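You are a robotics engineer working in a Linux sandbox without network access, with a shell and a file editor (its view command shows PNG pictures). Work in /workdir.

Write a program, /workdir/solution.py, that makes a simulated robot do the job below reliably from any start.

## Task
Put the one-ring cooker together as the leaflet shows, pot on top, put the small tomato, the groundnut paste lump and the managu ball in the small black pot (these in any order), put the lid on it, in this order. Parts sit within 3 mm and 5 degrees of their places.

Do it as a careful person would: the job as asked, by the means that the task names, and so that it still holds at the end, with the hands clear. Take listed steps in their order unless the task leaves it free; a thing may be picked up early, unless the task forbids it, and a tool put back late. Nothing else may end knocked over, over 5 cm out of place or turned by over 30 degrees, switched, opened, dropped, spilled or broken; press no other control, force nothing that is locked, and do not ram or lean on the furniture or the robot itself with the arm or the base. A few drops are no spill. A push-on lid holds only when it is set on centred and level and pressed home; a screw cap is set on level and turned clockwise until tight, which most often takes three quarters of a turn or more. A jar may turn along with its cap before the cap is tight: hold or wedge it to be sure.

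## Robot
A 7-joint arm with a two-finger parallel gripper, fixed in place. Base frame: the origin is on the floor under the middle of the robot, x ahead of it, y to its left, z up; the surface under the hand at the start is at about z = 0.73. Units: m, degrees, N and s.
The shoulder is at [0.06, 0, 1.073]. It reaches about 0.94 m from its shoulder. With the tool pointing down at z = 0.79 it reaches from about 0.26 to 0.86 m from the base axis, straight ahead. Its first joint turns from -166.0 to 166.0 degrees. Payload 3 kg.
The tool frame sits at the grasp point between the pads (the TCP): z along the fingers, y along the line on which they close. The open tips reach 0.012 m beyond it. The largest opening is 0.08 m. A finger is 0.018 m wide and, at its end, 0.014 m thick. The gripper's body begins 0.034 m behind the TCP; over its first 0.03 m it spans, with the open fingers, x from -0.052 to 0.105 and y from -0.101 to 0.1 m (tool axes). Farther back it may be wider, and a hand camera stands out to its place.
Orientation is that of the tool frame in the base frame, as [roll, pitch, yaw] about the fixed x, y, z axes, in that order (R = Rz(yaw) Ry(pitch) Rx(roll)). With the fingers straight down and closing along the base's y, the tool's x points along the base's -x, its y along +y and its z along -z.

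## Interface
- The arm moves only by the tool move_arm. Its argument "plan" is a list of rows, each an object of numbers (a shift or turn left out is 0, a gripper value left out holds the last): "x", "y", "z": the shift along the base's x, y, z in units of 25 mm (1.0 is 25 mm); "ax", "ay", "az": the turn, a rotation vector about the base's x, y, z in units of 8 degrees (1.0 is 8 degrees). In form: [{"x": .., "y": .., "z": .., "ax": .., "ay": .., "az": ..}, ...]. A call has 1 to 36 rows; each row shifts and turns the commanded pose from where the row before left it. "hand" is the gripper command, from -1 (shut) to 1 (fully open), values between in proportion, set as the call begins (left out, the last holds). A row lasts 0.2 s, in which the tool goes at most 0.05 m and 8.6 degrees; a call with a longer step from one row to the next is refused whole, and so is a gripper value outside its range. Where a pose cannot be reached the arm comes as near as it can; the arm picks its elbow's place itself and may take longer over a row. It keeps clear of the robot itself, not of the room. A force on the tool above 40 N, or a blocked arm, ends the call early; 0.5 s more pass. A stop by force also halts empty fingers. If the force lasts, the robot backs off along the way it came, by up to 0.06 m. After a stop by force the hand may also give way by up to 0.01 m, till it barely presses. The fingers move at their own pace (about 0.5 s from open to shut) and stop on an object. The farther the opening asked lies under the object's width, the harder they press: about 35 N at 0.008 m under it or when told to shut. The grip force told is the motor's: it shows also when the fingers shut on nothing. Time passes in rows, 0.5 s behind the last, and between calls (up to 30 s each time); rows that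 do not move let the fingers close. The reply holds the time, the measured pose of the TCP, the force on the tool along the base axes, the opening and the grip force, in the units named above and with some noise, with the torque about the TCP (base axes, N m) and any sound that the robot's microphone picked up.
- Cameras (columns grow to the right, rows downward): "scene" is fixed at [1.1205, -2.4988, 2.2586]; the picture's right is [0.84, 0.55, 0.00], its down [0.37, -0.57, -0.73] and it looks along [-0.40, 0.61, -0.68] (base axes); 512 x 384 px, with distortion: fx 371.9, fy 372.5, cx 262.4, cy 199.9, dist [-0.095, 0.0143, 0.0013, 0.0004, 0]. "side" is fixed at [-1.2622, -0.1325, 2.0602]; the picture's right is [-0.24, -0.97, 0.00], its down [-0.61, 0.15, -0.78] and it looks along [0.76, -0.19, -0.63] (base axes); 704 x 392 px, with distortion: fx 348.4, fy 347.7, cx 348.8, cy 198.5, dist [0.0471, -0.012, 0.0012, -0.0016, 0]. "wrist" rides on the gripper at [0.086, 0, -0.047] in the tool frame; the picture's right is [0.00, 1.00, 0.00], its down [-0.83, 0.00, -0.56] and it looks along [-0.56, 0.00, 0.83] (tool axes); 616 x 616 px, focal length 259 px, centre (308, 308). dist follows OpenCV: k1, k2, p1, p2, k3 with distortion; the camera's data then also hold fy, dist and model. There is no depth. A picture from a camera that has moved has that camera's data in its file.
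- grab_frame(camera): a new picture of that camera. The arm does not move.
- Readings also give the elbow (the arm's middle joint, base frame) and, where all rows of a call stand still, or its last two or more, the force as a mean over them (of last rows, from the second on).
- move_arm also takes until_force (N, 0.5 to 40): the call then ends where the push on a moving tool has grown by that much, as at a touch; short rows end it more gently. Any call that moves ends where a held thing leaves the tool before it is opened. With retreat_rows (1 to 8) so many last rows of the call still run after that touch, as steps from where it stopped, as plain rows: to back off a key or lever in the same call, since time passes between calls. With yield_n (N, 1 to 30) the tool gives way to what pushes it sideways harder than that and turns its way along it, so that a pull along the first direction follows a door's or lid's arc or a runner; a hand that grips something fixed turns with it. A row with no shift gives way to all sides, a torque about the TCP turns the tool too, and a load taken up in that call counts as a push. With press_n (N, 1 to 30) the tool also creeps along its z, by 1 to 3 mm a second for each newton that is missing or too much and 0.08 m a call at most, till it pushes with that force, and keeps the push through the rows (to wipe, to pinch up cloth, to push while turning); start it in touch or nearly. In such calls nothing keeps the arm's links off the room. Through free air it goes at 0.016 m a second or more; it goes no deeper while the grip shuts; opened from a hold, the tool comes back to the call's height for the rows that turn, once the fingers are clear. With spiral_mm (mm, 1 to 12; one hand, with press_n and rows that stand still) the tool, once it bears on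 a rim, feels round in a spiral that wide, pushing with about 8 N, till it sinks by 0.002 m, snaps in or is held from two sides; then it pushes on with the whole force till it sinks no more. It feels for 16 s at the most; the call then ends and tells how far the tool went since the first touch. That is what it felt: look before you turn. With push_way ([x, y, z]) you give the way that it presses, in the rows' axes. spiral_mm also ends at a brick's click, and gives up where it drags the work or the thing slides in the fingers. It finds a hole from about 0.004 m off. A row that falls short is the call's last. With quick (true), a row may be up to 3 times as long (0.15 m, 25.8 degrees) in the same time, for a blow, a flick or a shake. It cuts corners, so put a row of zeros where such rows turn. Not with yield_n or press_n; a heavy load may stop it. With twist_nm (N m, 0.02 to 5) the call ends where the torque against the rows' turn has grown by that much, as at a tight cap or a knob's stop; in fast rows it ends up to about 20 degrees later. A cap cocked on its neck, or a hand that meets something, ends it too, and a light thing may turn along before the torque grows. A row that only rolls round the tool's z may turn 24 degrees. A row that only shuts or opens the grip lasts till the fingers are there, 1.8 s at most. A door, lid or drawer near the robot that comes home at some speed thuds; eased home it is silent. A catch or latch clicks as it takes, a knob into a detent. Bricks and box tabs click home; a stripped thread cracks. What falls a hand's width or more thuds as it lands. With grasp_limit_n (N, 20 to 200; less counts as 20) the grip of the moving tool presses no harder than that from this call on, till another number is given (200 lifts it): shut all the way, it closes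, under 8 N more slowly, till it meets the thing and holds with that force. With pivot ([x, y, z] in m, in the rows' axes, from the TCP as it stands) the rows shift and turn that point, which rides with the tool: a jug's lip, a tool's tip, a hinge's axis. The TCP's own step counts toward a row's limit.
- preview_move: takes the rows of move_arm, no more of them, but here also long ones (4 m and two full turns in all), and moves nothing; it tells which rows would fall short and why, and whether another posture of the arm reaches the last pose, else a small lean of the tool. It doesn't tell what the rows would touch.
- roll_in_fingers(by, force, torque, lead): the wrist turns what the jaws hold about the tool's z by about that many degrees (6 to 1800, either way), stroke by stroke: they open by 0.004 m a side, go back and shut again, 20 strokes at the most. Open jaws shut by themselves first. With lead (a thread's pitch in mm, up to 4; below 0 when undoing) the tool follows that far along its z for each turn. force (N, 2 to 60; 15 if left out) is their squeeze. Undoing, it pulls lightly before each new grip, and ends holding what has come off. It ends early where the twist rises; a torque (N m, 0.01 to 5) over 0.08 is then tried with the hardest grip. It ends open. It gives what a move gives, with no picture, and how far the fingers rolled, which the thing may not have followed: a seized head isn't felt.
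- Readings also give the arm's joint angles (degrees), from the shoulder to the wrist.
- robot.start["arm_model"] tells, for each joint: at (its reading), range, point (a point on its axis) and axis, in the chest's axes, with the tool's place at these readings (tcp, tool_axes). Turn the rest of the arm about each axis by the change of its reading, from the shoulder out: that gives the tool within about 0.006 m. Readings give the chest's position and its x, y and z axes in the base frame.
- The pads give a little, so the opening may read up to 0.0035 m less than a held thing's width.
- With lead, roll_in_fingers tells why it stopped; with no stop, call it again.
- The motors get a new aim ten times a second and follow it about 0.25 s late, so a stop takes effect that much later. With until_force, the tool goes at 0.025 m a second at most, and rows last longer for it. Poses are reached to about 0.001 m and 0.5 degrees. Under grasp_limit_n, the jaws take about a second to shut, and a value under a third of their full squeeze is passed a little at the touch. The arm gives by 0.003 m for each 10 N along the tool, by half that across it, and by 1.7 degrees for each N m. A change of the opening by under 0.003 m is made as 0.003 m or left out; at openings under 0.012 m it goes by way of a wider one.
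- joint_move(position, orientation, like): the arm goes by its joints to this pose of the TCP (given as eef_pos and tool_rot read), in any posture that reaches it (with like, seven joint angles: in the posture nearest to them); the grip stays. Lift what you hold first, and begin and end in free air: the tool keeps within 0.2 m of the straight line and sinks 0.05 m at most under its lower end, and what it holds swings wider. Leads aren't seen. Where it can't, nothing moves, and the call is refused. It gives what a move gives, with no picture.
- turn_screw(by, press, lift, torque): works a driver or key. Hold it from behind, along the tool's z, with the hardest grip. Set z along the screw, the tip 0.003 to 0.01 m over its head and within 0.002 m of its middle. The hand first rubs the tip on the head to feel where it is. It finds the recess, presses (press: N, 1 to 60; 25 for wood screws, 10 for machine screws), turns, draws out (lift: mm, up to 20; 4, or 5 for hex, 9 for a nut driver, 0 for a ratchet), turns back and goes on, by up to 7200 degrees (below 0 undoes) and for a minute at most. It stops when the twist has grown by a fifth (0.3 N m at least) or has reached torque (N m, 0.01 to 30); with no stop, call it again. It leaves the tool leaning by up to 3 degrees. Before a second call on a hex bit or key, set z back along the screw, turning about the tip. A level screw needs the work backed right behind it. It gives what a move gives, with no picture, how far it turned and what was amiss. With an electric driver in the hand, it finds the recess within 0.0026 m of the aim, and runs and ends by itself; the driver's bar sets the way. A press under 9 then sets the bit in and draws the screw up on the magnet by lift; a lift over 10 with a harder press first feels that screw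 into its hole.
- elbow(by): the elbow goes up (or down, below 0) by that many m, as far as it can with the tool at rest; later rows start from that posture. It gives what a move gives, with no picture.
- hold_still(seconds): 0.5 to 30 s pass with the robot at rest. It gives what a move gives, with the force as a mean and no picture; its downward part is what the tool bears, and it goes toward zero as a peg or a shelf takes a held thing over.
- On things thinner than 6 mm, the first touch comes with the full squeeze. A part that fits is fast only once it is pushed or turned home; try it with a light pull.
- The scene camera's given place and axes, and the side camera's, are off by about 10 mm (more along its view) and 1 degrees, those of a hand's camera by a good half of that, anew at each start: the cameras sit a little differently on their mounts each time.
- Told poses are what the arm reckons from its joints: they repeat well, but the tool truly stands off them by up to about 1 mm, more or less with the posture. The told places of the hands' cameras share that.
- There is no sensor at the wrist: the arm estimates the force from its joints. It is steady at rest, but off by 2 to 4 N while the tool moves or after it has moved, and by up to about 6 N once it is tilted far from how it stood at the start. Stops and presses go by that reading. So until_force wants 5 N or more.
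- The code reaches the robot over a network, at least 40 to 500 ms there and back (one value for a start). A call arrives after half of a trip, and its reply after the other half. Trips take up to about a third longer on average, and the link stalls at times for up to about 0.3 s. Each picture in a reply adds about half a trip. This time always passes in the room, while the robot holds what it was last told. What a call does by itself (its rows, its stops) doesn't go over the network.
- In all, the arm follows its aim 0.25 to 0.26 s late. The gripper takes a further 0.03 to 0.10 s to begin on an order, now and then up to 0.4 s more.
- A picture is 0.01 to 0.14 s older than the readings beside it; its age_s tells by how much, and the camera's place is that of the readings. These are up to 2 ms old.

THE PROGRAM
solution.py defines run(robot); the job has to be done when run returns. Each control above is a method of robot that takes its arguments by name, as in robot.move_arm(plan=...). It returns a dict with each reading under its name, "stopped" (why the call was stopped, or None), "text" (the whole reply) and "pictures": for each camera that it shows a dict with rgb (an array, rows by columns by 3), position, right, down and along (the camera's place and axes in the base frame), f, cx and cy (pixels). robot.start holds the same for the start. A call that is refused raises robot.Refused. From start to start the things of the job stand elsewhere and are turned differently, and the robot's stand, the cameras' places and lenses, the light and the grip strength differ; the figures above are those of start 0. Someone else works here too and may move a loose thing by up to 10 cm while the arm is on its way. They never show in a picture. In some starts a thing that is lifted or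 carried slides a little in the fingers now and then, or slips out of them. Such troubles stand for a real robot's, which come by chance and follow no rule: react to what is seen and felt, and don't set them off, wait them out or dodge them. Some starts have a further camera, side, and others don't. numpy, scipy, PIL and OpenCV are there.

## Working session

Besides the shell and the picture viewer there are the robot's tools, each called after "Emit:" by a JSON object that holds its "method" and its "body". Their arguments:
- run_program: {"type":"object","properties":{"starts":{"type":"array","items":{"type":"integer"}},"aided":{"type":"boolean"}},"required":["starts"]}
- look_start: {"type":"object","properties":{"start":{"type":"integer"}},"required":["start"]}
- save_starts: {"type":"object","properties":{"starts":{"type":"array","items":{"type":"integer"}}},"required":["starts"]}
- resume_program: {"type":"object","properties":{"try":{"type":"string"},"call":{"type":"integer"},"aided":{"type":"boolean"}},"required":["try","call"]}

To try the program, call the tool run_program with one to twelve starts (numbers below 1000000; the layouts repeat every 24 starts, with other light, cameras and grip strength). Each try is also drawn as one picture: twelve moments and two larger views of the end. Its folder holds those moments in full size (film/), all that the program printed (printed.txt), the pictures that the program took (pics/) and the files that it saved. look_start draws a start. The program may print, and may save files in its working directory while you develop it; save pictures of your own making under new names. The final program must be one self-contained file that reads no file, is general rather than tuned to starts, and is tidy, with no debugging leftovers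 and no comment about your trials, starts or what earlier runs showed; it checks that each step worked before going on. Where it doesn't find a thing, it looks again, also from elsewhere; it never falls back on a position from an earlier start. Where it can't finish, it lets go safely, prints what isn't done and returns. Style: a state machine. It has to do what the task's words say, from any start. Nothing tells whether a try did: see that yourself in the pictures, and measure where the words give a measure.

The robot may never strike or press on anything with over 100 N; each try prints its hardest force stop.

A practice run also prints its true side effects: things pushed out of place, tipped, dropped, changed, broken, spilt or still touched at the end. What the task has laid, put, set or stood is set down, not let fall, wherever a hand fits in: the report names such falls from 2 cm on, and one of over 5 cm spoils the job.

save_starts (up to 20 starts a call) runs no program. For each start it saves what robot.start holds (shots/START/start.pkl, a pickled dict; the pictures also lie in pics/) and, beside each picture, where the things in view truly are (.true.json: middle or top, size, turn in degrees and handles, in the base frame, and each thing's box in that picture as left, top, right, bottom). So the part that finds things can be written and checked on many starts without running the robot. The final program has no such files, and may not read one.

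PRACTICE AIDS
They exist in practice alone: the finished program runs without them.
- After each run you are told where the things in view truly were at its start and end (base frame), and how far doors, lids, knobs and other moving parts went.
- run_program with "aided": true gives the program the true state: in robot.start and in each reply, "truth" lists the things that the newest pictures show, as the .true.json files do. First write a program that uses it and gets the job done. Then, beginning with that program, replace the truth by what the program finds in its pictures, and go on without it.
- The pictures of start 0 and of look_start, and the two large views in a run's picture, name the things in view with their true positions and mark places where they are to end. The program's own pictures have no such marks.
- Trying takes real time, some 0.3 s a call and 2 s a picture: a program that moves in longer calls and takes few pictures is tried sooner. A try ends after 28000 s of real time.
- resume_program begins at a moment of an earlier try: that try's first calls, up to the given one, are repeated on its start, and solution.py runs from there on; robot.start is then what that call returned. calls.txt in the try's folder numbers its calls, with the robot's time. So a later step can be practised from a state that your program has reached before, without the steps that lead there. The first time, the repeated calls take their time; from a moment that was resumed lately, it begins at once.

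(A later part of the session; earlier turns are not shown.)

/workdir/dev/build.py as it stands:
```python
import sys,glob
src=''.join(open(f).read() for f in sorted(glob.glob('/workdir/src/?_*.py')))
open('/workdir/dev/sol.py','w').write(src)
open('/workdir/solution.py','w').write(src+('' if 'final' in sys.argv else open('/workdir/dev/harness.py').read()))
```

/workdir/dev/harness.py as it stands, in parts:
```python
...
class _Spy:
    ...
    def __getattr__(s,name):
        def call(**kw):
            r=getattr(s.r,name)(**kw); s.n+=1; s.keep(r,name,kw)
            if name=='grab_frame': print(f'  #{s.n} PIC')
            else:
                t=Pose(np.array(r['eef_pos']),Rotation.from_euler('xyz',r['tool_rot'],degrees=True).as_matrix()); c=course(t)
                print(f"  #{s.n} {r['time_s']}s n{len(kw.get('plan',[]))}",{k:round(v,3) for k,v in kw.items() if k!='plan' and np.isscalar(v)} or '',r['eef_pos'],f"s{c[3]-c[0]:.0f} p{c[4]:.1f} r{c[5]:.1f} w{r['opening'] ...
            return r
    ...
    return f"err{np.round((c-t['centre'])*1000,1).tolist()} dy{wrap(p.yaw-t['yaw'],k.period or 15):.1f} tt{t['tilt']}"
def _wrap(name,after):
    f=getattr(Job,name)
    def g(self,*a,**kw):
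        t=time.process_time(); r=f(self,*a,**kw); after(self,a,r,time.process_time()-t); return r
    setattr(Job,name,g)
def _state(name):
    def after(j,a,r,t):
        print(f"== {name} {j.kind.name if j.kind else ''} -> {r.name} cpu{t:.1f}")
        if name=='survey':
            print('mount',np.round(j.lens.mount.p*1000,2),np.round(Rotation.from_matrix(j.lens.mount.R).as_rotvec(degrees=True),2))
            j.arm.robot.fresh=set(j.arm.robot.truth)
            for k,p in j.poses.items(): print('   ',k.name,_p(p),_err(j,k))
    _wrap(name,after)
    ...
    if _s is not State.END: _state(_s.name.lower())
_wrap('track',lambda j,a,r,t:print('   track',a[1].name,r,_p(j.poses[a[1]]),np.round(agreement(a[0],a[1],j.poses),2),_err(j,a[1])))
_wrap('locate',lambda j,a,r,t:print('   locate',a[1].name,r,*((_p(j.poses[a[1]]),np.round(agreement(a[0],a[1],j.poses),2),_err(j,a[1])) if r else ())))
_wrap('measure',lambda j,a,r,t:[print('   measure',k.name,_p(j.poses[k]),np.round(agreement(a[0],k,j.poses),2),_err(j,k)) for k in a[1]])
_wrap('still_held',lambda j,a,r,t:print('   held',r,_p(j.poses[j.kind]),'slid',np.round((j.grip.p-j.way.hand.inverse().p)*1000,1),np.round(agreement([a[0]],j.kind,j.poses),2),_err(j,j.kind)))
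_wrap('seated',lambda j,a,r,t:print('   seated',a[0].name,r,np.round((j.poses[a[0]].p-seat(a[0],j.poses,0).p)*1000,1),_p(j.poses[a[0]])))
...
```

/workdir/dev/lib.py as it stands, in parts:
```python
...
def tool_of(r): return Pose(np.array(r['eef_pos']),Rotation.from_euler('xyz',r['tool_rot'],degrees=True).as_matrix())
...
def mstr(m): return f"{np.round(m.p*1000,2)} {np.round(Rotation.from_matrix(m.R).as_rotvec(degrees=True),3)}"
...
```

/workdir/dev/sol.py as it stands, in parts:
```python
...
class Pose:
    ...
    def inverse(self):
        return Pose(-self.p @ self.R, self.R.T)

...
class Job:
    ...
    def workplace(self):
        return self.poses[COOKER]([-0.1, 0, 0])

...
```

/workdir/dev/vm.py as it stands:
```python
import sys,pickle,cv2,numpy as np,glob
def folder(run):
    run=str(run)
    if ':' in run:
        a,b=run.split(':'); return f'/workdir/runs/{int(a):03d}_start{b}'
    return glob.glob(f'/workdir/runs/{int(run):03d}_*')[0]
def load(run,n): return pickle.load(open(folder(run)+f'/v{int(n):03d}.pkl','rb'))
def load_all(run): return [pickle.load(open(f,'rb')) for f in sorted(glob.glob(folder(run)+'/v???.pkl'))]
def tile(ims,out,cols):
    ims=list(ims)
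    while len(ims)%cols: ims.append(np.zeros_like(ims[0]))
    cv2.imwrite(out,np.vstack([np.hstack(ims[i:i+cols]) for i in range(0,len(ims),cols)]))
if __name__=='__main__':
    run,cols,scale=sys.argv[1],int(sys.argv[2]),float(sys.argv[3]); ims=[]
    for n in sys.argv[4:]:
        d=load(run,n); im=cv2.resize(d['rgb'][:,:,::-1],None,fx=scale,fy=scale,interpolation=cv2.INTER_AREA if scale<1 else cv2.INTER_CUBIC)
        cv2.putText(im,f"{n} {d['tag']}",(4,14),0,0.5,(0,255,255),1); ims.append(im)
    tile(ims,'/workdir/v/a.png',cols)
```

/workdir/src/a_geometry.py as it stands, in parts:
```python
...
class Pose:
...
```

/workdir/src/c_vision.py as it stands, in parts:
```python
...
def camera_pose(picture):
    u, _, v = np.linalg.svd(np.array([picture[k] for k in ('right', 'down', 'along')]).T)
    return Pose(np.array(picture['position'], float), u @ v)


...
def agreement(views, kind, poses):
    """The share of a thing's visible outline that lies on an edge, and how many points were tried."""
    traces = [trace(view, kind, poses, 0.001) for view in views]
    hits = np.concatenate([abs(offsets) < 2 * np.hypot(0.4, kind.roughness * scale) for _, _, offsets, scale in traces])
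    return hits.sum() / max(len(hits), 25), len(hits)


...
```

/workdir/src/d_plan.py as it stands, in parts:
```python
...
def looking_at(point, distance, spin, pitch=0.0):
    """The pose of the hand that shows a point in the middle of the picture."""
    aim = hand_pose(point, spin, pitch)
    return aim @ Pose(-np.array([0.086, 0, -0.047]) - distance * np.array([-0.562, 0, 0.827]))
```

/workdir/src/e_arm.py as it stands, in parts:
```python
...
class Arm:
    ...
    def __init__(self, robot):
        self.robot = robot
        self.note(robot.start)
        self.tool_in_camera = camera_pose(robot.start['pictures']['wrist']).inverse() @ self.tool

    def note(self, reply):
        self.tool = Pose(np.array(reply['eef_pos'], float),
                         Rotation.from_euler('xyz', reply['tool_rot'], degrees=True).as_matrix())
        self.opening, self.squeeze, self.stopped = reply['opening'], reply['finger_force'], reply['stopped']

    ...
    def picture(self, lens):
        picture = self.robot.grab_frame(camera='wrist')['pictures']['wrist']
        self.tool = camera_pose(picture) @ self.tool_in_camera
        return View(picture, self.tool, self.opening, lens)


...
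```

```bash
cd /workdir; head -105 runs/012_start75/log.txt | cut -c1-230
```

```text
  #1 2.1s n6 {'hand': 1.0} [0.3894, 0.2309, 1.1201] s-35 p0.0 r0.0 w0.0799 g0.1 F[0.2, 0.9, -0.9] J[34, -28, 1, 139, 0, 68, 35]  
  #2 4.4s n8  [0.4289, 0.2589, 1.1198] s-0 p-0.0 r0.3 w0.0799 g0.1 F[0.3, 0.0, -0.4] J[39, -19, -4, 132, -2, 67, 1]  
  #3 PIC
== find_cooker  -> SURVEY cpu0.6
  #4 9.3s n17  [0.4293, -0.2565, 1.1203] s0 p0.4 r-0.3 w0.0799 g0.1 F[1.2, 0.3, -0.4] J[4, -23, -35, 131, -14, 70, 11]  
  #5 PIC
  #6 12.2s n10  [0.5092, -0.0133, 1.1199] s0 p-0.4 r-0.1 w0.0799 g0.1 F[0.6, -0.3, -0.7] J[22, -21, -21, 132, -8, 67, 6]  
  #7 PIC
  #8 15.2s n10  [0.4452, 0.2331, 1.1203] s0 p0.1 r0.2 w0.0799 g0.1 F[1.2, 0.4, -0.6] J[39, -19, -7, 131, -3, 68, 2]  
  #9 PIC
  #10 22.2s n30  [0.7466, 0.2668, 1.0606] s180 p30.2 r0.1 w0.0799 g0.0 F[1.4, 1.3, -1.2] J[18, 21, 3, 102, -2, 26, -179]  
  #11 PIC
  #12 25.3s n11  [0.7956, -0.0229, 1.0598] s180 p30.0 r-0.4 w0.0799 g0.1 F[0.8, 0.6, -1.1] J[3, 21, -5, 102, 3, 26, -182]  
  #13 PIC
  #14 28.5s n11  [0.7275, -0.3082, 1.0605] s180 p29.7 r0.2 w0.0799 g0.1 F[1.6, 0.5, -0.3] J[-13, 21, -12, 102, 9, 27, -186]  
  #15 PIC
  #16 32.4s n15  [0.7632, -0.0752, 0.947] s104 p-0.1 r-0.2 w0.0799 g0.1 F[0.7, 0.2, 0.1] J[8, 37, -18, 86, 13, 60, -111]  
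  #17 PIC
  #18 39.0s n28  [0.7478, 0.0337, 0.9474] s-85 p0.0 r0.2 w0.0799 g0.0 F[1.3, -0.9, -0.7] J[41, 43, -48, 90, 35, 63, 66]  
  #19 PIC
   locate burner crown True [0.8254, 0.2545, 0.73] y0.0 t0.0 [  0.97 251.  ] err[0.4, -0.5, 0.5] dy-3.0 tt0
   locate burner cap True [0.7281, 0.2095, 0.73] y0.0 t0.0 [  0.99 185.  ] err[0.1, 0.5, 0.5] dy-2.0 tt0
   locate pan support True [0.5393, 0.2449, 0.73] y12.2 t0.0 [9.800e-01 1.234e+03] err[0.3, -0.1, 0.0] dy0.2 tt0
   locate pot True [0.5364, -0.2543, 0.73] y7.3 t0.0 [  0.84 705.  ] err[0.4, 0.7, 0.0] dy0.3 tt0
   locate managu ball True [0.4805, -0.0856, 0.738] y-0.0 t0.0 [  0.85 258.  ] err[-0.5, 0.4, -0.3] dy3.0 tt0
   locate tomato True [0.5605, -0.0912, 0.738] y-0.0 t0.0 [  0.94 219.  ] err[0.5, -0.2, -0.3] dy-2.0 tt0
   locate groundnut paste True [0.4005, -0.0815, 0.738] y0.0 t0.0 [  1. 146.] err[0.5, 0.5, -0.3] dy3.0 tt0
   locate lid True [0.7718, -0.2867, 0.73] y-0.0 t0.0 [  0.98 563.  ] err[0.8, 0.3, -0.5] dy1.0 tt0
== survey  -> CHOOSE cpu9.4
mount [ 6.32  1.7  -1.64] [ 0.3  -0.35  0.18]
    cooker [0.7506, -0.0198, 0.73] y-0.1 t0.0 err[0.6, 0.2, -0.0] dy-0.1 tt0
    burner crown [0.8255, 0.2545, 0.73] y0.0 t0.0 err[0.5, -0.5, 0.5] dy-3.0 tt0
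    burner cap [0.7282, 0.2094, 0.73] y0.0 t0.0 err[0.2, 0.4, 0.5] dy-2.0 tt0
    pan support [0.5393, 0.2448, 0.73] y12.2 t0.0 err[0.3, -0.2, 0.0] dy0.2 tt0
    pot [0.5365, -0.2544, 0.73] y7.5 t0.0 err[0.5, 0.6, 0.0] dy0.5 tt0
    managu ball [0.4805, -0.0856, 0.738] y-0.0 t0.0 err[-0.5, 0.4, -0.3] dy3.0 tt0
    tomato [0.5605, -0.0912, 0.738] y-0.0 t0.0 err[0.5, -0.2, -0.3] dy-2.0 tt0
    groundnut paste [0.4005, -0.0815, 0.738] y0.0 t0.0 err[0.5, 0.5, -0.3] dy3.0 tt0
    lid [0.7719, -0.2868, 0.73] y-0.0 t0.0 err[0.9, 0.2, -0.5] dy1.0 tt0
== choose burner crown -> APPROACH cpu0.0
   plan ([18.417, 0.806, 0.747, -10.0, -8.0, 0.0], np.float64(0.65)) cpu0.6
  #20 52.5s n14 {'hand': 0.85} [0.8243, 0.2535, 0.8482] s-28 p-8.1 r0.1 w0.074 g0.0 F[0.9, -0.4, -1.4] J[35, 65, -29, 57, 26, 57, 20]  
  #21 PIC
   track burner crown True [0.8252, 0.2547, 0.73] y0.0 t0.0 [  0.74 176.  ] err[0.2, -0.3, 0.5] dy-3.0 tt0
  #22 55.0s n7 {'hand': 0.85} [0.8243, 0.2551, 0.7883] s-28 p-7.7 r0.2 w0.074 g0.0 F[0.7, 1.0, -0.1] J[33, 72, -27, 53, 26, 54, 20]  
  #23 PIC
   track burner crown True [0.8251, 0.255, 0.73] y0.0 t0.0 [  0.73 221.  ] err[0.1, -0.0, 0.5] dy-3.0 tt0
== approach burner crown -> GRASP cpu1.0
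  #24 58.7s n13 {'until_force': 8} [0.8253, 0.2543, 0.7479] s-28 p-8.1 r-0.4 w0.074 g0.0 F[-0.1, 0.9, -0.4] J[33, 77, -28, 48, 29, 52, 20]  
  #25 60.0s n3  [0.8245, 0.2555, 0.747] s-28 p-7.7 r0.2 w0.074 g0.0 F[0.2, 0.0, -0.1] J[33, 78, -28, 47, 29, 54, 21]  
  #26 61.3s n3  [0.8242, 0.2551, 0.7474] s-28 p-8.2 r0.1 w0.074 g0.1 F[1.1, 0.0, -0.8] J[33, 77, -29, 49, 29, 52, 21]  
  #27 62.8s n3 {'hand': -1.0} [0.8242, 0.2551, 0.7472] s-28 p-8.2 r0.1 w0.0574 g26.0 F[1.2, 0.0, -0.7] J[33, 77, -29, 49, 29, 52, 21]  
== grasp burner crown -> CARRY cpu0.0
  #28 64.8s n7  [0.824, 0.2548, 0.7671] s-28 p-8.2 r0.1 w0.0574 g26.1 F[1.9, 0.5, -1.1] J[34, 74, -29, 52, 29, 53, 20]  
  #29 69.8s n21  [0.7503, -0.02, 0.8598] s51 p-8.0 r-0.1 w0.0574 g25.6 F[0.1, 1.4, -1.8] J[14, 39, -19, 97, 27, 43, -70]  
== carry burner crown -> SET_DOWN cpu0.1
  #30 PIC
   held True [0.7524, -0.0193, 0.8421] y63.0 t0.4 slid [-1.5 -0.2  0.1] [  0.92 213.  ] err[1.3, -0.3, -0.4] dy0.0 tt0
   measure cooker [0.7509, -0.0204, 0.73] y0.0 t0.0 [  1. 239.] err[0.9, -0.4, 0.0] dy0.0 tt0
  #31 72.4s n7  [0.7489, -0.021, 0.8249] s49 p-7.7 r-0.4 w0.0574 g25.5 F[0.0, 0.0, -0.2] J[13, 43, -18, 97, 28, 40, -68]  
  #32 73.6s n3  [0.7492, -0.0219, 0.8259] s48 p-8.0 r-0.8 w0.0574 g26.4 F[-0.4, 0.0, -1.3] J[13, 43, -18, 96, 29, 41, -68]  
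  #33 74.9s n3  [0.749, -0.022, 0.8253] s48 p-8.1 r-0.1 w0.0574 g26.1 F[0.1, 0.8, -0.8] J[13, 43, -18, 97, 28, 40, -68]  
  #34 PIC
   held True [0.7514, -0.0208, 0.8073] y60.1 t0.5 slid [-2.3 -0.3  0.5] [  0.87 213.  ] err[1.3, 0.2, -1.2] dy0.1 tt0
   measure cooker [0.7506, -0.0203, 0.73] y0.0 t0.0 [ 1. 80.] err[0.6, -0.3, -0.0] dy0.0 tt0
  #35 76.8s n3  [0.7487, -0.022, 0.8208] s48 p-7.7 r-0.4 w0.0574 g25.2 F[-0.2, 0.5, -1.4] J[13, 43, -18, 97, 28, 40, -68]  
  #36 80.7s n18 {'until_force': 5} [0.749, -0.0215, 0.8095] s48 p-7.7 r-0.4 w0.0574 g25.9 F[1.0, 0.1, 0.8] J[13, 44, -17, 96, 29, 39, -68] STOP stopped in row 16: the force on the tool changed by as much as was asked; the commande
  #37 82.1s n3 {'hand': 0.8} [0.749, -0.0215, 0.8095] s48 p-7.7 r-0.4 w0.0724 g0.0 F[1.3, -0.2, 0.2] J[13, 44, -17, 96, 29, 39, -68]  
  #38 84.6s n9  [0.7488, -0.0215, 0.8397] s48 p-7.7 r-0.4 w0.0724 g0.1 F[0.8, 1.4, -1.4] J[13, 41, -18, 97, 27, 41, -67]  
  #39 86.2s n5  [0.7484, -0.0217, 0.8993] s48 p-7.7 r-0.4 w0.0724 g0.0 F[0.8, 0.0, -0.1] J[14, 35, -20, 98, 24, 46, -64]  
== set_down burner crown -> VERIFY cpu0.6
  #40 88.0s n5  [0.7493, -0.0217, 0.8872] s45 p0.3 r0.1 w0.0724 g0.0 F[0.0, -0.7, -0.6] J[18, 39, -23, 93, 18, 52, -56]  
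  #41 PIC
  #42 92.0s n14  [0.7475, -0.0175, 0.8871] s-30 p-0.2 r-0.4 w0.0724 g0.1 F[0.4, -0.1, -0.1] J[28, 42, -35, 93, 29, 54, 14]  
  #43 PIC
   measure cooker [0.7503, -0.0202, 0.73] y-0.0 t0.0 [  0.93 195.  ] err[0.3, -0.2, 0.0] dy-0.0 tt0
   track burner crown True [0.7503, -0.0207, 0.7923] y60.1 t1.4 [  0.72 374.  ] err[0.1, 0.1, 0.8] dy0.1 tt0
   seated burner crown True [ 0.  -0.5  0.3] [0.7503, -0.0207, 0.7923] y60.1 t1.4
== verify burner crown -> CHOOSE cpu0.6
== choose burner cap -> APPROACH cpu0.0
   plan ([17.397, 0.7, 0.746, 180.0, -0.0, -0.0], np.float64(0.0)) cpu1.1
  #44 101.0s n33 {'hand': 0.8} [0.7282, 0.2084, 0.846] s163 p-0.0 r0.2 w0.0724 g0.1 F[0.4, 0.0, -0.3] J[13, 42, 5, 90, -4, 47, -160]  
  #45 PIC
   track burner cap True [0.7286, 0.2094, 0.73] y0.0 t0.0 [  0.81 101.  ] err[0.6, 0.4, 0.5] dy-2.0 tt0
  #46 103.5s n7 {'hand': 0.8} [0.7268, 0.2095, 0.7858] s163 p-0.0 r0.2 w0.0724 g0.0 F[0.1, 1.3, -1.2] J[13, 49, 5, 89, -5, 42, -160]  
  #47 PIC
   locate cooker False
   track burner cap True [0.7288, 0.2092, 0.73] y0.0 t0.0 [  0.93 136.  ] err[0.8, 0.2, 0.5] dy-2.0 tt0
== approach burner cap -> GRASP cpu1.8
  #48 107.4s n13 {'until_force': 8} [0.7277, 0.2097, 0.7452] s163 p0.1 r-0.3 w0.0724 g0.1 F[0.7, 0.5, -0.5] J[14, 54, 4, 87, -5, 40, -160]  
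  #49 108.7s n3  [0.7288, 0.2086, 0.7454] s163 p-0.0 r0.2 w0.0724 g0.0 F[0.9, 0.5, 0.1] J[14, 54, 4, 87, -5, 40, -160]  
  #50 110.0s n3  [0.7288, 0.2097, 0.7456] s162 p0.1 r-0.3 w0.0724 g0.1 F[0.2, 0.4, -0.6] J[14, 54, 4, 86, -5, 40, -159]  
  #51 111.3s n3  [0.7287, 0.2093, 0.7455] s163 p0.1 r0.2 w0.0724 g0.1 F[1.1, 0.2, -0.2] J[14, 54, 4, 87, -5, 40, -160]  
  #52 112.8s n3 {'hand': -1.0} [0.7285, 0.2092, 0.7455] s163 p-0.4 r0.1 w0.0542 g26.0 F[1.3, 0.0, 0.1] J[14, 54, 4, 86, -5, 40, -160]  
== grasp burner cap -> CARRY cpu0.0
  #53 114.9s n7  [0.7287, 0.2089, 0.7657] s163 p-0.4 r0.1 w0.0542 g25.5 F[1.0, 0.8, -1.6] J[14, 51, 4, 87, -5, 42, -160]  
  #54 119.2s n18  [0.7501, -0.0205, 0.8718] s167 p0.4 r-0.2 w0.0542 g25.7 F[1.1, 0.5, -1.4] J[-1, 38, -1, 94, 0, 48, -167]  
== carry burner cap -> SET_DOWN cpu0.1
  #55 PIC
   held True [0.7503, -0.0204, 0.8561] y-14.9 t0.5 slid [-1.7 -0.1 -0.3] [  1. 104.] err[1.3, -0.3, -0.4] dy-1.9 tt1
   measure burner crown [0.7506, -0.0214, 0.792] y60.1 t0.0 [  0.63 166.  ] err[0.6, -0.4, 0.5] dy0.1 tt0
  #56 121.8s n7  [0.7502, -0.0214, 0.8374] s167 p0.2 r0.3 w0.0542 g26.1 F[0.0, 0.6, 0.0] J[-2, 41, 0, 93, 0, 45, -167]  
  #57 123.1s n3  [0.7527, -0.0225, 0.8375] s167 p-0.3 r0.1 w0.0542 g25.7 F[0.2, -0.6, -0.5] J[-2, 42, 0, 92, 0, 46, -167]  
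  #58 124.4s n3  [0.7525, -0.0215, 0.8373] s167 p0.0 r0.7 w0.0542 g25.9 F[-0.1, -0.2, -0.7] J[-2, 42, 0, 93, 1, 45, -167]  
  #59 PIC
```

```bash
cd /workdir; sed -n 106,150p runs/012_start75/log.txt | cut -c1-300
```

```text
   held True [0.7522, -0.0207, 0.8214] y-14.8 t0.5 slid [-2.1 -0.1 -0. ] [  1. 104.] err[0.2, 0.2, -0.1] dy-1.8 tt1
   measure burner crown [0.751, -0.021, 0.792] y60.1 t0.0 [ 0.82 92.  ] err[1.0, 0.0, 0.5] dy0.1 tt0
  #60 126.2s n3  [0.7508, -0.0216, 0.8328] s167 p0.2 r0.3 w0.0542 g26.0 F[0.2, 0.7, -0.3] J[-2, 42, 0, 93, 0, 45, -167]  
  #61 127.5s n3  [0.7527, -0.0217, 0.8326] s167 p0.6 r0.4 w0.0542 g26.7 F[0.1, 0.0, -0.8] J[-2, 42, 0, 93, 0, 44, -167]  
  #62 130.5s n18 {'until_force': 5} [0.7522, -0.0214, 0.8253] s167 p0.6 r0.4 w0.0542 g26.0 F[0.3, 0.3, 0.3] J[-2, 43, 0, 93, 0, 44, -167] STOP stopped in row 12: the force on the tool changed by as much as was asked; the commanded pose now lies on the r 
  #63 PIC
   held True [0.7539, -0.0223, 0.8105] y-14.7 t4.2 slid [-0.3  0.9 -0.9] [  0.71 103.  ] err[2.5, -1.2, 0.9] dy-1.7 tt1
== set_down burner cap -> RECOVER cpu0.8
  #64 132.9s n6  [0.7524, -0.0217, 0.8651] s167 p0.6 r0.4 w0.0542 g26.2 F[1.9, 1.1, -0.7] J[-2, 39, 1, 93, 0, 47, -167]  
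  #65 PIC
   held True [0.7527, -0.0212, 0.8496] y-14.7 t0.7 slid [-1.7 -0.1 -0.3] [  1. 104.] err[0.6, -0.2, 0.1] dy-1.7 tt1
== recover burner cap -> CARRY cpu0.2
  #66 135.5s n7  [0.7529, -0.0217, 0.8853] s167 p0.6 r0.4 w0.0542 g25.7 F[0.9, -0.9, -1.4] J[-2, 37, 1, 93, 0, 49, -167]  
  #67 136.8s n3  [0.7528, -0.0216, 0.8711] s167 p0.2 r0.3 w0.0542 g25.9 F[0.4, 0.3, -0.7] J[-2, 38, 1, 93, 0, 48, -166]  
== carry burner cap -> SET_DOWN cpu0.0
  #68 PIC
   held True [0.7531, -0.0212, 0.8558] y-14.5 t0.5 slid [-1.4 -0.2 -0.5] [  0.97 103.  ] err[1.1, -0.2, 0.3] dy-1.5 tt1
   measure burner crown [0.7514, -0.0211, 0.792] y60.1 t0.0 [  0.61 155.  ] err[0.4, -0.1, 0.5] dy1.1 tt0
  #69 139.4s n7  [0.7511, -0.0214, 0.8377] s167 p-0.3 r0.1 w0.0542 g25.8 F[0.9, -0.2, -1.7] J[-3, 42, 1, 93, -1, 46, -166]  
  #70 140.7s n3  [0.7524, -0.0222, 0.8366] s167 p-0.3 r0.1 w0.0542 g25.9 F[0.4, -0.7, -1.7] J[-3, 42, 1, 92, -1, 46, -166]  
  #71 142.0s n3  [0.7531, -0.0214, 0.8373] s166 p-0.1 r-0.4 w0.0542 g25.9 F[0.8, -1.1, -1.4] J[-2, 42, 1, 92, -1, 46, -165]  
  #72 PIC
   held True [0.7529, -0.0209, 0.8213] y-14.9 t0.9 slid [-2.2 -0.1  0.1] [  0.99 104.  ] err[0.9, 0.2, -0.2] dy-0.9 tt1
   measure burner crown [0.7515, -0.0211, 0.792] y60.1 t0.0 [ 0.77 87.  ] err[0.5, -0.1, 0.5] dy1.1 tt0
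  #73 143.7s n3  [0.7517, -0.0218, 0.8329] s166 p0.2 r0.3 w0.0542 g26.3 F[-0.2, -0.3, -1.7] J[-3, 42, 1, 93, -1, 45, -166]  
  #74 145.0s n3  [0.7537, -0.0215, 0.8327] s166 p0.2 r0.3 w0.0542 g25.5 F[0.6, 0.1, -1.5] J[-3, 42, 1, 92, -1, 45, -166]  
  #75 147.7s n18 {'until_force': 5} [0.7536, -0.0213, 0.8265] s166 p0.2 r0.3 w0.0542 g26.2 F[-1.3, 0.5, -1.0] J[-3, 43, 1, 92, -1, 45, -166] STOP stopped in row 10: the force on the tool changed by as much as was asked; the commanded pose now lies on the r 
  #76 PIC
   held True [0.7542, -0.0216, 0.8115] y-14.7 t6.3 slid [-1.1  0.5 -0.6] [  0.7 104. ] err[2.0, -0.6, -0.0] dy-0.7 tt1
== set_down burner cap -> RECOVER cpu0.8
  #77 150.0s n6  [0.7535, -0.0214, 0.8667] s166 p0.2 r0.3 w0.0542 g26.0 F[0.7, 0.3, -1.0] J[-3, 39, 2, 93, -1, 48, -166]  
  #78 PIC
   held True [0.7535, -0.021, 0.8509] y-14.9 t0.2 slid [-1.9 -0.1 -0.2] [  1. 104.] err[0.4, 0.0, -0.6] dy-0.9 tt1
== recover burner cap -> CARRY cpu0.3
  #79 152.6s n7  [0.7535, -0.0214, 0.8871] s166 p0.2 r0.3 w0.0542 g26.3 F[0.1, -0.1, -2.8] J[-3, 37, 2, 92, -1, 50, -166]  
  #80 153.9s n3  [0.7533, -0.0221, 0.8709] s166 p0.2 r0.3 w0.0542 g26.0 F[0.8, -0.3, -0.7] J[-4, 39, 2, 93, -1, 48, -166]  
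== carry burner cap -> SET_DOWN cpu0.0
  #81 PIC
   held True [0.7533, -0.0218, 0.8556] y-14.9 t0.6 slid [-1.4 -0.2 -0.6] [  0.96 103.  ] err[1.2, 0.2, 0.1] dy-0.9 tt1
   measure burner crown [0.7519, -0.0203, 0.792] y60.1 t0.0 [  0.69 154.  ] err[0.9, -0.3, 0.5] dy1.1 tt0
  #82 156.6s n7  [0.7518, -0.0208, 0.8378] s166 p-0.4 r0.1 w0.0542 g26.3 F[-0.4, 0.0, -2.0] J[-4, 42, 2, 92, -2, 46, -165]  
  #83 157.9s n3  [0.7529, -0.0207, 0.8366] s166 p-0.4 r0.1 w0.0542 g25.5 F[0.3, 0.2, -1.3] J[-4, 42, 2, 92, -2, 46, -165]  
  #84 159.2s n3  [0.7537, -0.0209, 0.8369] s166 p0.0 r-0.1 w0.0542 g26.0 F[0.4, 0.4, -1.1] J[-3, 42, 2, 92, -2, 46, -165]  
  #85 PIC
   held True [0.7533, -0.0206, 0.8209] y-14.8 t0.5 slid [-2.2 -0.1  0. ] [  0.98 105.  ] err[0.4, 0.5, -0.6] dy-0.8 tt1
```

```bash
cd /workdir/dev; python3 - <<'EOF'
from lib import *
R=pickle.load(open('../runs/012_start75/rec.pkl','rb'))
last=None
for i,(n,d) in enumerate(R[:90]):
    if 'eef_pos' in d: last=d
    if 'wrist' in d['pictures']:
        m=tool_of(last).inverse()@camera_pose(d['pictures']['wrist']); print(i,mstr(m),last['eef_pos'],d['pictures']['wrist']['position'])
print(R[3][1]['text']); print(R[36][1]['text'])
EOF
```

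```text
0 [ 8.50e+01 -5.00e-02 -4.72e+01] [-26.801 -26.801  87.119] [0.3901, 0.2313, 1.005] [0.3051 0.2314 1.0522]
3 [ 85.22  -0.42 -46.9 ] [-26.873 -26.859  87.207] [0.4289, 0.2589, 1.1198] [0.3591 0.21   1.1667]
5 [ 84.94   0.53 -47.11] [-26.781 -26.746  87.122] [0.4293, -0.2565, 1.1203] [ 0.3599 -0.2081  1.168 ]
7 [ 84.9    0.1  -46.89] [-26.824 -26.876  87.17 ] [0.5092, -0.0133, 1.1199] [ 0.424  -0.0112  1.1662]
9 [ 85.03  -0.28 -46.85] [-26.784 -26.861  87.135] [0.4452, 0.2331, 1.1203] [0.3726 0.189  1.1673]
11 [ 8.592e+01  5.000e-02 -4.672e+01] [-26.74  -26.718  87.184] [0.7466, 0.2668, 1.0606] [0.7939 0.2852 1.1442]
13 [ 8.646e+01 -1.000e-02 -4.673e+01] [-26.747 -26.82   87.138] [0.7956, -0.0229, 1.0598] [ 0.8471 -0.024   1.1435]
15 [ 86.14  -0.18 -46.53] [-26.692 -26.812  87.168] [0.7275, -0.3082, 1.0605] [ 0.7745 -0.3299  1.1436]
17 [ 86.15  -0.7  -47.05] [-26.822 -26.841  87.121] [0.7632, -0.0752, 0.947] [ 0.7765 -0.1604  0.9939]
19 [ 85.45   1.14 -46.8 ] [-26.823 -26.723  87.143] [0.7478, 0.0337, 0.9474] [0.7372 0.1185 0.9942]
21 [ 85.31   0.22 -46.69] [-26.868 -26.856  87.185] [0.8243, 0.2535, 0.8482] [0.7347 0.2696 0.8824]
23 [ 85.5    0.12 -46.78] [-26.807 -26.835  87.166] [0.8243, 0.2551, 0.7883] [0.7346 0.2704 0.8232]
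30 [ 85.45  -0.85 -46.75] [-26.783 -26.923  87.122] [0.7503, -0.02, 0.8598] [ 0.6922 -0.0902  0.8942]
34 [ 85.6   -0.69 -46.83] [-26.785 -26.823  87.132] [0.749, -0.022, 0.8253] [ 0.6868 -0.0889  0.8596]
41 [ 85.26  -0.62 -46.75] [-26.862 -26.831  87.158] [0.7493, -0.0217, 0.8872] [ 0.6879 -0.0805  0.9344]
43 [ 85.27   0.69 -46.99] [-26.809 -26.854  87.177] [0.7475, -0.0175, 0.8871] [0.675  0.0277 0.9338]
45 [ 86.6    0.19 -46.9 ] [-26.734 -26.786  87.148] [0.7282, 0.2084, 0.846] [0.8148 0.2082 0.8929]
47 [ 86.4    0.29 -47.  ] [-26.739 -26.749  87.155] [0.7268, 0.2095, 0.7858] [0.8132 0.2092 0.8328]
55 [ 8.676e+01 -6.000e-02 -4.680e+01] [-26.732 -26.825  87.128] [0.7501, -0.0205, 0.8718] [ 0.8336 -0.0428  0.9192]
59 [ 86.56  -0.31 -46.8 ] [-26.71  -26.858  87.116] [0.7525, -0.0215, 0.8373] [ 0.836  -0.0443  0.8841]
63 [ 87.    -0.26 -46.99] [-26.718 -26.828  87.166] [0.7522, -0.0214, 0.8253] [ 0.8357 -0.044   0.8732]
65 [ 86.69  -0.28 -46.99] [-26.67  -26.82   87.124] [0.7524, -0.0217, 0.8651] [ 0.8356 -0.0442  0.913 ]
68 [ 86.55  -0.25 -46.8 ] [-26.796 -26.831  87.132] [0.7528, -0.0216, 0.8711] [ 0.8362 -0.0441  0.9182]
72 [ 86.83  -0.37 -46.76] [-26.73  -26.853  87.145] [0.7531, -0.0214, 0.8373] [ 0.837  -0.0441  0.8839]
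76 [ 86.73  -0.33 -47.1 ] [-26.765 -26.845  87.124] [0.7536, -0.0213, 0.8265] [ 0.837  -0.0445  0.8739]
78 [ 86.66  -0.2  -46.7 ] [-26.769 -26.824  87.132] [0.7535, -0.0214, 0.8667] [ 0.8368 -0.0447  0.9137]
81 [ 8.621e+01  3.000e-02 -4.690e+01] [-26.76  -26.822  87.147] [0.7533, -0.0221, 0.8709] [ 0.8361 -0.0455  0.9181]
85 [ 86.73  -0.15 -46.7 ] [-26.787 -26.833  87.158] [0.7537, -0.0209, 0.8369] [ 0.8373 -0.044   0.8836]
taken
time_s: 80.7
eef_pos: [0.749, -0.0215, 0.8095]
tool_rot: [179.6, 7.7, -133.4]
force: [1.0, 0.1, 0.8]
moment: [-0.07, 0.07, 0.08]
opening: 0.0574
finger_force: 25.9
joint angles: [12.6, 44.5, -17.0, 96.1, 28.7, 39.1, -68.1]
elbow: [0.3358, 0.0371, 1.243]
joints allow a turn about the tool's z of: [200.0, -180.0]
chest position: [-0.0001, 0.0, 1.073]
chest axes: [[1.0, 0.0, 0.0], [0.0, 1.0, 0.0], [0.0, 0.0, 1.0]]
stopped in row 16: the force on the tool changed by as much as was asked; the commanded pose now lies on the row's line, as far along as the tool got
```

```bash
cd /workdir; python3 - <<'EOF'
p='/workdir/src/e_arm.py'; s=open(p).read()
s=s.replace('''        self.robot = robot
        self.note(robot.start)
        self.tool_in_camera = camera_pose(robot.start['pictures']['wrist']).inverse() @ self.tool

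''','''        self.robot, self.bias = robot, np.zeros(3)
        self.note(robot.start)
        camera = camera_pose(robot.start['pictures']['wrist'])
        self.mount = Pose(CAMERA, self.tool.R.T @ camera.R)
        self.bias = camera.p - self.tool(CAMERA)  # brings the arm's readings in line with the camera's
        self.note(robot.start)

''')
s=s.replace("np.array(reply['eef_pos'], float),\n                         Rotation","reply['eef_pos'] + self.bias, Rotation")
s=s.replace("camera_pose(picture) @ self.tool_in_camera","camera_pose(picture) @ self.mount.inverse()")
open(p,'w').write(s)
p='/workdir/src/a_geometry.py'; s=open(p).read()
s=s.replace("UP = np","CAMERA = np.array([0.0858, 0.0, -0.047])\nUP = np",1)
open(p,'w').write(s)
p='/workdir/src/d_plan.py'; s=open(p).read()
s=s.replace("-np.array([0.086, 0, -0.047]) -","-CAMERA -")
open(p,'w').write(s)
p='/workdir/dev/harness.py'; s=open(p).read()
s=s.replace(""" J{np.round(r['joint angles']).astype(int).tolist()}\"""","""\"""").replace("r['stopped'][:110]","r['stopped'][:70]")
s=s.replace("np.round(agreement(a[0],a[1],j.poses),2)","_ag(a[0],a[1],j)").replace("np.round(agreement(a[0],k,j.poses),2)","_ag(a[0],k,j)").replace("np.round(agreement([a[0]],j.kind,j.poses),2)","_ag([a[0]],j.kind,j)")
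s=s.replace("def _wrap(name","def _ag(v,k,j): return '%.2f/%d'%agreement(v,k,j.poses)\ndef _wrap(name")
s=s.replace("if name=='survey':\n","if name=='survey':\n            pickle.dump((j.lens.mount.p,j.lens.mount.R,j.lens.table,j.arm.bias,{k.name:(p.p,p.R) for k,p in j.poses.items()},np.packbits(j.clutter.filled),j.clutter.seen,j.workplace()),open('survey.pkl','wb'))\n            print('bias',np.round(j.arm.bias*1000,2))\n")
open(p,'w').write(s)
EOF
python3 dev/build.py
```

```text
(no output)
```

Emit:
{"method": "run_program", "body": {"starts": [75], "aided": true}}

```text
start 75: the program ran to its end; ended at 174 s after 85 calls; force stops 0; side effects: none; picture: runs/013_start75/film.png
truly, at the start (base frame, m): burner crown middle [0.825, 0.255, 0.74], turned 168.0 degrees; little burner cap middle [0.728, 0.209, 0.737], turned -28.0 degrees; square pan support middle [0.539, 0.245, 0.753], turned 12.0 degrees; small black pot middle [0.536, -0.255, 0.769], turned -173.0 degrees; small tomato middle [0.56, -0.091, 0.757], turned -73.0 degrees; groundnut paste lump middle [0.4, -0.082, 0.755], turned 177.0 degrees; managu ball middle [0.481, -0.086, 0.758], turned 177.0 degrees; steel pot lid middle [0.771, -0.287, 0.75], turned -91.0 degrees; upper burr middle [0.565, 0.415, 0.74], turned -90.0 degrees; crank grip middle [0.655, 0.39, 0.758], turned -90.0 degrees; lower burr middle [0.565, 0.505, 0.737], turned -90.0 degrees; prep board middle [0.48, -0.087, 0.734], turned 177.0 degrees; spacer collar middle [0.655, 0.455, 0.745], turned -90.0 degrees
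truly, at the end (base frame, m): burner crown middle [0.749, -0.02, 0.802], turned 165.0 degrees; little burner cap middle [0.728, 0.21, 0.737], turned -28.0 degrees; square pan support middle [0.539, 0.245, 0.753], turned 12.0 degrees; small black pot middle [0.536, -0.255, 0.769], turned -173.0 degrees; small tomato middle [0.56, -0.091, 0.757], turned -73.0 degrees; groundnut paste lump middle [0.4, -0.082, 0.755], turned 177.0 degrees; managu ball middle [0.481, -0.086, 0.758], turned 177.0 degrees; steel pot lid middle [0.771, -0.287, 0.75], turned -91.0 degrees; prep board middle [0.48, -0.087, 0.734], turned 177.0 degrees
done 1 calls 85 {'CARRY:burner cap': 3, 'RECOVER:burner cap': 2}
```

```bash
cd /workdir; sed -n '/choose burner crown/,$p' runs/013_start75/log.txt | cut -c1-200
```

```text
== choose burner crown -> APPROACH cpu0.0
   plan ([18.487, 0.805, 0.747, 150.0, 22.0, -0.0], np.float64(0.0)) cpu1.0
  #20 56.7s n36 {'hand': 0.85} [0.8226, 0.2549, 0.8474] s132 p21.9 r-0.2 w0.074 g0.0 F[0.2, 1.0, -0.1]  
  #21 57.8s n2 {'hand': 0.85} [0.8224, 0.2548, 0.8471] s132 p21.9 r-0.3 w0.074 g0.2 F[0.5, 1.1, -0.1]  
  #22 PIC
   track burner crown True [0.826, 0.2543, 0.73] y0.0 t0.0 0.80/165 err[1.0, -0.7, 0.5] dy-3.0 tt0
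  #23 60.0s n6 {'hand': 0.85} [0.8238, 0.2552, 0.7874] s132 p21.9 r-0.3 w0.074 g0.1 F[0.4, 0.3, 0.5]  
  #24 PIC
   track burner crown True [0.8254, 0.2537, 0.73] y0.0 t0.0 0.63/239 err[0.4, -1.3, 0.5] dy-3.0 tt0
== approach burner crown -> GRASP cpu1.5
  #25 63.8s n13 {'until_force': 8} [0.823, 0.254, 0.7474] s132 p22.0 r0.5 w0.074 g0.0 F[0.6, -0.1, -0.1]  
  #26 65.0s n3  [0.8229, 0.2551, 0.7474] s132 p22.3 r0.1 w0.074 g0.1 F[1.6, -0.3, -0.5]  
  #27 66.5s n3 {'hand': -1.0} [0.8233, 0.2554, 0.7478] s132 p22.0 r-0.3 w0.0569 g25.9 F[1.5, -0.3, 1.9]  
== grasp burner crown -> CARRY cpu0.0
  #28 68.6s n7  [0.823, 0.2553, 0.7672] s132 p22.0 r-0.2 w0.0569 g26.0 F[0.9, 0.0, -1.6]  
  #29 73.5s n21  [0.7481, -0.0193, 0.8588] s151 p22.1 r-0.2 w0.0569 g26.6 F[-0.4, 0.4, -1.7]  
== carry burner crown -> SET_DOWN cpu0.1
  #30 PIC
   held True [0.7462, -0.0161, 0.8344] y2.4 t6.1 slid [-8.1 -1.2  4.3] 0.60/237 err[-3.0, 3.2, -7.2] dy-0.6 tt0
   measure cooker [0.7506, -0.0198, 0.73] y-0.1 t0.0 0.98/110 err[0.6, 0.2, -0.0] dy-0.1 tt0
  #31 75.9s n6  [0.7505, -0.0211, 0.8327] s149 p27.9 r-0.7 w0.0569 g26.4 F[0.6, 1.2, -1.1]  
  #32 PIC
   held True [0.7509, -0.0204, 0.8092] y0.0 t0.9 slid [-6.5 -0.6  3.6] 0.55/236 err[-2.1, 1.8, -6.3] dy-1.0 tt6
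   measure cooker [0.7504, -0.0198, 0.73] y-0.1 t0.0 0.85/41 err[0.4, 0.2, -0.0] dy-0.1 tt0
  #33 77.7s n3  [0.7496, -0.0211, 0.8267] s149 p27.6 r-0.4 w0.0569 g26.2 F[1.2, 1.0, -0.8]  
  #34 78.9s n3  [0.7498, -0.0203, 0.8264] s149 p27.3 r0.1 w0.0569 g25.5 F[1.3, 0.3, -0.8]  
  #35 82.9s n18 {'until_force': 5} [0.7496, -0.0199, 0.8147] s149 p27.3 r-0.0 w0.0569 g26.2 F[0.1, 0.5, -0.1] STOP stopped in row 16: the force on the tool changed by as much as was ask 
  #36 84.3s n3 {'hand': 0.8} [0.7497, -0.0209, 0.8147] s149 p27.3 r-0.0 w0.0718 g0.1 F[1.1, 0.9, -0.2]  
  #37 86.8s n9  [0.7496, -0.0207, 0.8446] s149 p27.3 r-0.0 w0.0718 g0.2 F[1.1, -0.6, -1.6]  
  #38 88.5s n5  [0.75, -0.0208, 0.9049] s149 p27.3 r0.1 w0.0718 g0.1 F[0.4, 1.3, -0.5]  
== set_down burner crown -> VERIFY cpu0.5
  #39 90.7s n7  [0.7526, -0.0202, 0.8862] s150 p0.3 r0.2 w0.0718 g0.2 F[1.1, 0.0, -0.6]  
  #40 PIC
  #41 94.4s n13  [0.748, -0.0223, 0.8858] s76 p-0.3 r-0.4 w0.0718 g0.0 F[0.4, 0.4, -1.1]  
  #42 PIC
   measure cooker [0.7508, -0.0201, 0.73] y-0.0 t0.0 0.99/179 err[0.8, -0.1, -0.0] dy-0.0 tt0
   track burner crown True [0.7497, -0.0187, 0.7912] y0.0 t2.6 0.74/374 err[0.8, 0.9, -0.3] dy0.0 tt0
   seated burner crown True [-1.1  1.4 -0.8] [0.7497, -0.0187, 0.7912] y0.0 t2.6
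== verify burner crown -> CHOOSE cpu0.6
== choose burner cap -> APPROACH cpu0.0
   plan ([17.396, 0.7, 0.745, 180.0, -0.0, -0.0], np.float64(0.0)) cpu1.1
  #43 100.5s n19 {'hand': 0.8} [0.7273, 0.2093, 0.8462] s162 p-0.0 r0.1 w0.0718 g0.1 F[0.5, -1.0, -0.2]  
  #44 PIC
   track burner cap True [0.7285, 0.2097, 0.73] y-0.0 t0.0 0.79/101 err[0.5, 0.7, 0.5] dy-2.0 tt0
  #45 103.1s n7 {'hand': 0.8} [0.7277, 0.2092, 0.7849] s163 p-0.1 r0.1 w0.0718 g0.1 F[0.4, 0.3, -0.3]  
  #46 PIC
   locate cooker False
   track burner cap True [0.7288, 0.2094, 0.73] y-0.0 t0.0 0.92/135 err[0.8, 0.4, 0.5] dy-2.0 tt0
== approach burner cap -> GRASP cpu1.8
  #47 107.0s n13 {'until_force': 8} [0.7285, 0.2092, 0.7456] s163 p-0.1 r0.1 w0.0718 g0.0 F[0.5, -0.8, 0.7]  
  #48 108.2s n3  [0.7273, 0.21, 0.7459] s162 p-0.1 r0.1 w0.0718 g0.1 F[0.7, -0.4, -0.1]  
  #49 109.5s n3  [0.7284, 0.2093, 0.7444] s163 p0.5 r-0.4 w0.0718 g0.0 F[0.0, 0.3, 0.7]  
  #50 110.8s n3  [0.7285, 0.2091, 0.7457] s163 p-0.1 r0.1 w0.0718 g0.1 F[1.0, 0.1, -0.5]  
  #51 112.3s n3 {'hand': -1.0} [0.728, 0.2099, 0.746] s163 p-0.0 r0.1 w0.0542 g25.9 F[1.3, -0.7, 0.8]  
== grasp burner cap -> CARRY cpu0.0
  #52 114.3s n7  [0.7277, 0.2101, 0.7655] s163 p-0.0 r0.1 w0.0542 g25.9 F[-0.4, 0.4, -1.8]  
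  #53 118.7s n18  [0.7494, -0.0193, 0.8718] s137 p0.0 r-0.1 w0.0542 g26.5 F[0.8, 1.2, -1.8]  
== carry burner cap -> SET_DOWN cpu0.1
  #54 PIC
   held True [0.7496, -0.0184, 0.8558] y-44.9 t0.5 slid [-1.1 -0.1  0.3] 0.98/104 err[0.7, -0.4, -0.7] dy-0.9 tt0
   measure burner crown [0.7499, -0.0204, 0.792] y0.0 t0.0 0.64/168 err[0.9, -0.4, 0.5] dy0.0 tt0
  #55 121.3s n7  [0.7494, -0.0216, 0.8385] s137 p0.3 r0.2 w0.0542 g25.7 F[0.1, -0.1, 0.5]  
  #56 122.5s n3  [0.7493, -0.0207, 0.8373] s137 p0.6 r-0.1 w0.0542 g25.9 F[-0.3, 0.6, -0.4]  
  #57 123.8s n3  [0.7502, -0.0207, 0.8377] s136 p0.6 r-0.1 w0.0542 g25.8 F[0.2, 0.0, -0.8]  
  #58 PIC
   held True [0.7506, -0.0209, 0.8228] y-45.2 t1.1 slid [-0.5  0.4 -0.7] 0.88/103 err[0.8, -0.9, 0.3] dy-1.2 tt1
   measure burner crown [0.7498, -0.02, 0.792] y0.0 t0.0 0.70/96 err[0.8, -0.0, 0.5] dy0.0 tt0
  #59 125.6s n3  [0.7487, -0.0203, 0.8323] s136 p1.3 r0.7 w0.0542 g25.9 F[1.2, 0.6, -0.2]  
  #60 126.8s n3  [0.7492, -0.0201, 0.8309] s136 p1.3 r0.7 w0.0542 g26.0 F[0.1, 0.7, -1.1]  
  #61 128.1s n3  [0.749, -0.0198, 0.8319] s136 p1.2 r1.4 w0.0542 g26.7 F[0.7, 0.3, -1.3]  
  #62 131.2s n18 {'until_force': 5} [0.7494, -0.0198, 0.826] s136 p1.2 r1.3 w0.0542 g25.2 F[0.1, 0.2, -0.9] STOP stopped in row 12: the force on the tool changed by as much as was ask 
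  #63 PIC
   held True [0.7508, -0.02, 0.8117] y-45.2 t7.8 slid [ 0.3  0.1 -1.5] 0.75/102 err[2.3, -1.9, 1.1] dy-1.2 tt2
== set_down burner cap -> RECOVER cpu0.7
  #64 133.6s n6  [0.7494, -0.0197, 0.8656] s136 p1.2 r1.4 w0.0542 g25.9 F[1.0, 0.7, -1.3]  
  #65 PIC
   held True [0.7498, -0.0187, 0.8495] y-44.9 t1.7 slid [-1.3 -0.1  0.4] 0.96/103 err[0.6, 0.2, -0.0] dy-0.9 tt2
== recover burner cap -> CARRY cpu0.2
  #66 136.1s n7  [0.7494, -0.0195, 0.8858] s136 p1.2 r1.4 w0.0542 g25.7 F[0.4, 0.7, -1.4]  
  #67 137.4s n3  [0.75, -0.0204, 0.8714] s136 p0.5 r-0.3 w0.0542 g26.0 F[-0.5, 0.2, -0.4]  
== carry burner cap -> SET_DOWN cpu0.0
  #68 PIC
   held True [0.7502, -0.0198, 0.8553] y-44.6 t0.2 slid [-1.2 -0.1  0.4] 0.99/103 err[1.3, 0.2, -0.2] dy-0.6 tt1
   measure burner crown [0.7502, -0.0204, 0.792] y0.0 t0.0 0.64/158 err[1.2, -0.4, 0.5] dy0.0 tt0
  #69 140.0s n7  [0.7498, -0.0216, 0.838] s136 p0.7 r0.0 w0.0542 g26.3 F[0.1, 0.7, -0.7]  
  #70 141.3s n3  [0.7498, -0.0216, 0.8381] s136 p0.7 r0.0 w0.0542 g26.2 F[0.1, 0.8, -0.7]  
  #71 142.6s n3  [0.75, -0.0206, 0.8378] s136 p0.7 r0.0 w0.0542 g25.3 F[0.4, 0.5, -0.3]  
  #72 PIC
   held True [0.7504, -0.0205, 0.8229] y-44.6 t1.3 slid [-0.5  0.5 -0.8] 0.89/103 err[0.5, -0.5, 1.4] dy-0.6 tt1
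   measure burner crown [0.7498, -0.0199, 0.792] y0.0 t0.0 0.68/98 err[0.8, 0.1, 0.5] dy0.0 tt0
  #73 144.4s n3  [0.7494, -0.0199, 0.8314] s136 p1.4 r0.8 w0.0542 g26.7 F[0.8, -0.2, -0.9]  
  #74 145.7s n3  [0.7494, -0.0199, 0.8312] s136 p1.0 r1.1 w0.0542 g26.6 F[0.4, 0.2, -0.6]  
  #75 147.0s n3  [0.7493, -0.02, 0.832] s136 p1.3 r1.5 w0.0542 g26.2 F[-0.4, 0.1, -1.1]  
  #76 149.8s n18 {'until_force': 5} [0.7488, -0.0202, 0.8259] s136 p1.3 r1.5 w0.0542 g25.8 F[0.3, -0.1, 0.8] STOP stopped in row 11: the force on the tool changed by as much as was ask 
  #77 PIC
   held True [0.7525, -0.0244, 0.817] y-44.7 t9.5 slid [ 4.7  1.3 -6.7] 0.68/98 err[4.6, -6.0, 6.4] dy-0.7 tt2
== set_down burner cap -> RECOVER cpu0.8
  #78 152.2s n6  [0.7487, -0.0201, 0.866] s136 p1.3 r1.5 w0.0542 g26.0 F[0.4, 0.1, -2.0]  
  #79 PIC
   held True [0.7515, -0.0242, 0.8621] y-44.9 t10.9 slid [  4.3   1.6 -11.6] 0.83/89 err[3.6, -6.1, 11.4] dy-0.9 tt2
== recover burner cap -> CARRY cpu0.2
  #80 154.8s n7  [0.7486, -0.02, 0.8857] s136 p1.3 r1.5 w0.0542 g26.4 F[0.6, 0.6, -1.5]  
== carry burner cap -> FINISH cpu0.0
  #81 159.1s n18  [0.7284, 0.2102, 0.7661] s163 p0.2 r0.2 w0.0542 g26.0 F[-0.5, 0.2, -0.7]  
  #82 164.8s n25 {'until_force': 5} [0.7288, 0.21, 0.7458] s163 p0.2 r0.1 w0.0542 g26.0 F[-0.4, 0.5, 3.6]  
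  #83 166.7s n3 {'hand': 0.738} [0.7287, 0.21, 0.7458] s163 p0.2 r0.2 w0.0691 g0.1 F[0.8, 0.7, -0.1]  
  #84 169.6s n11  [0.7284, 0.2104, 1.047] s163 p-0.1 r0.2 w0.0691 g0.1 F[0.9, -0.3, -0.6]  
  #85 174.1s n19  [0.4879, 0.1346, 1.12] s45 p-0.3 r0.0 w0.0691 g0.0 F[-0.1, 0.3, -0.8]  
== finish burner cap -> END cpu0.1
Not in place: burner cap, pan support, pot, managu ball, tomato, groundnut paste, lid
```

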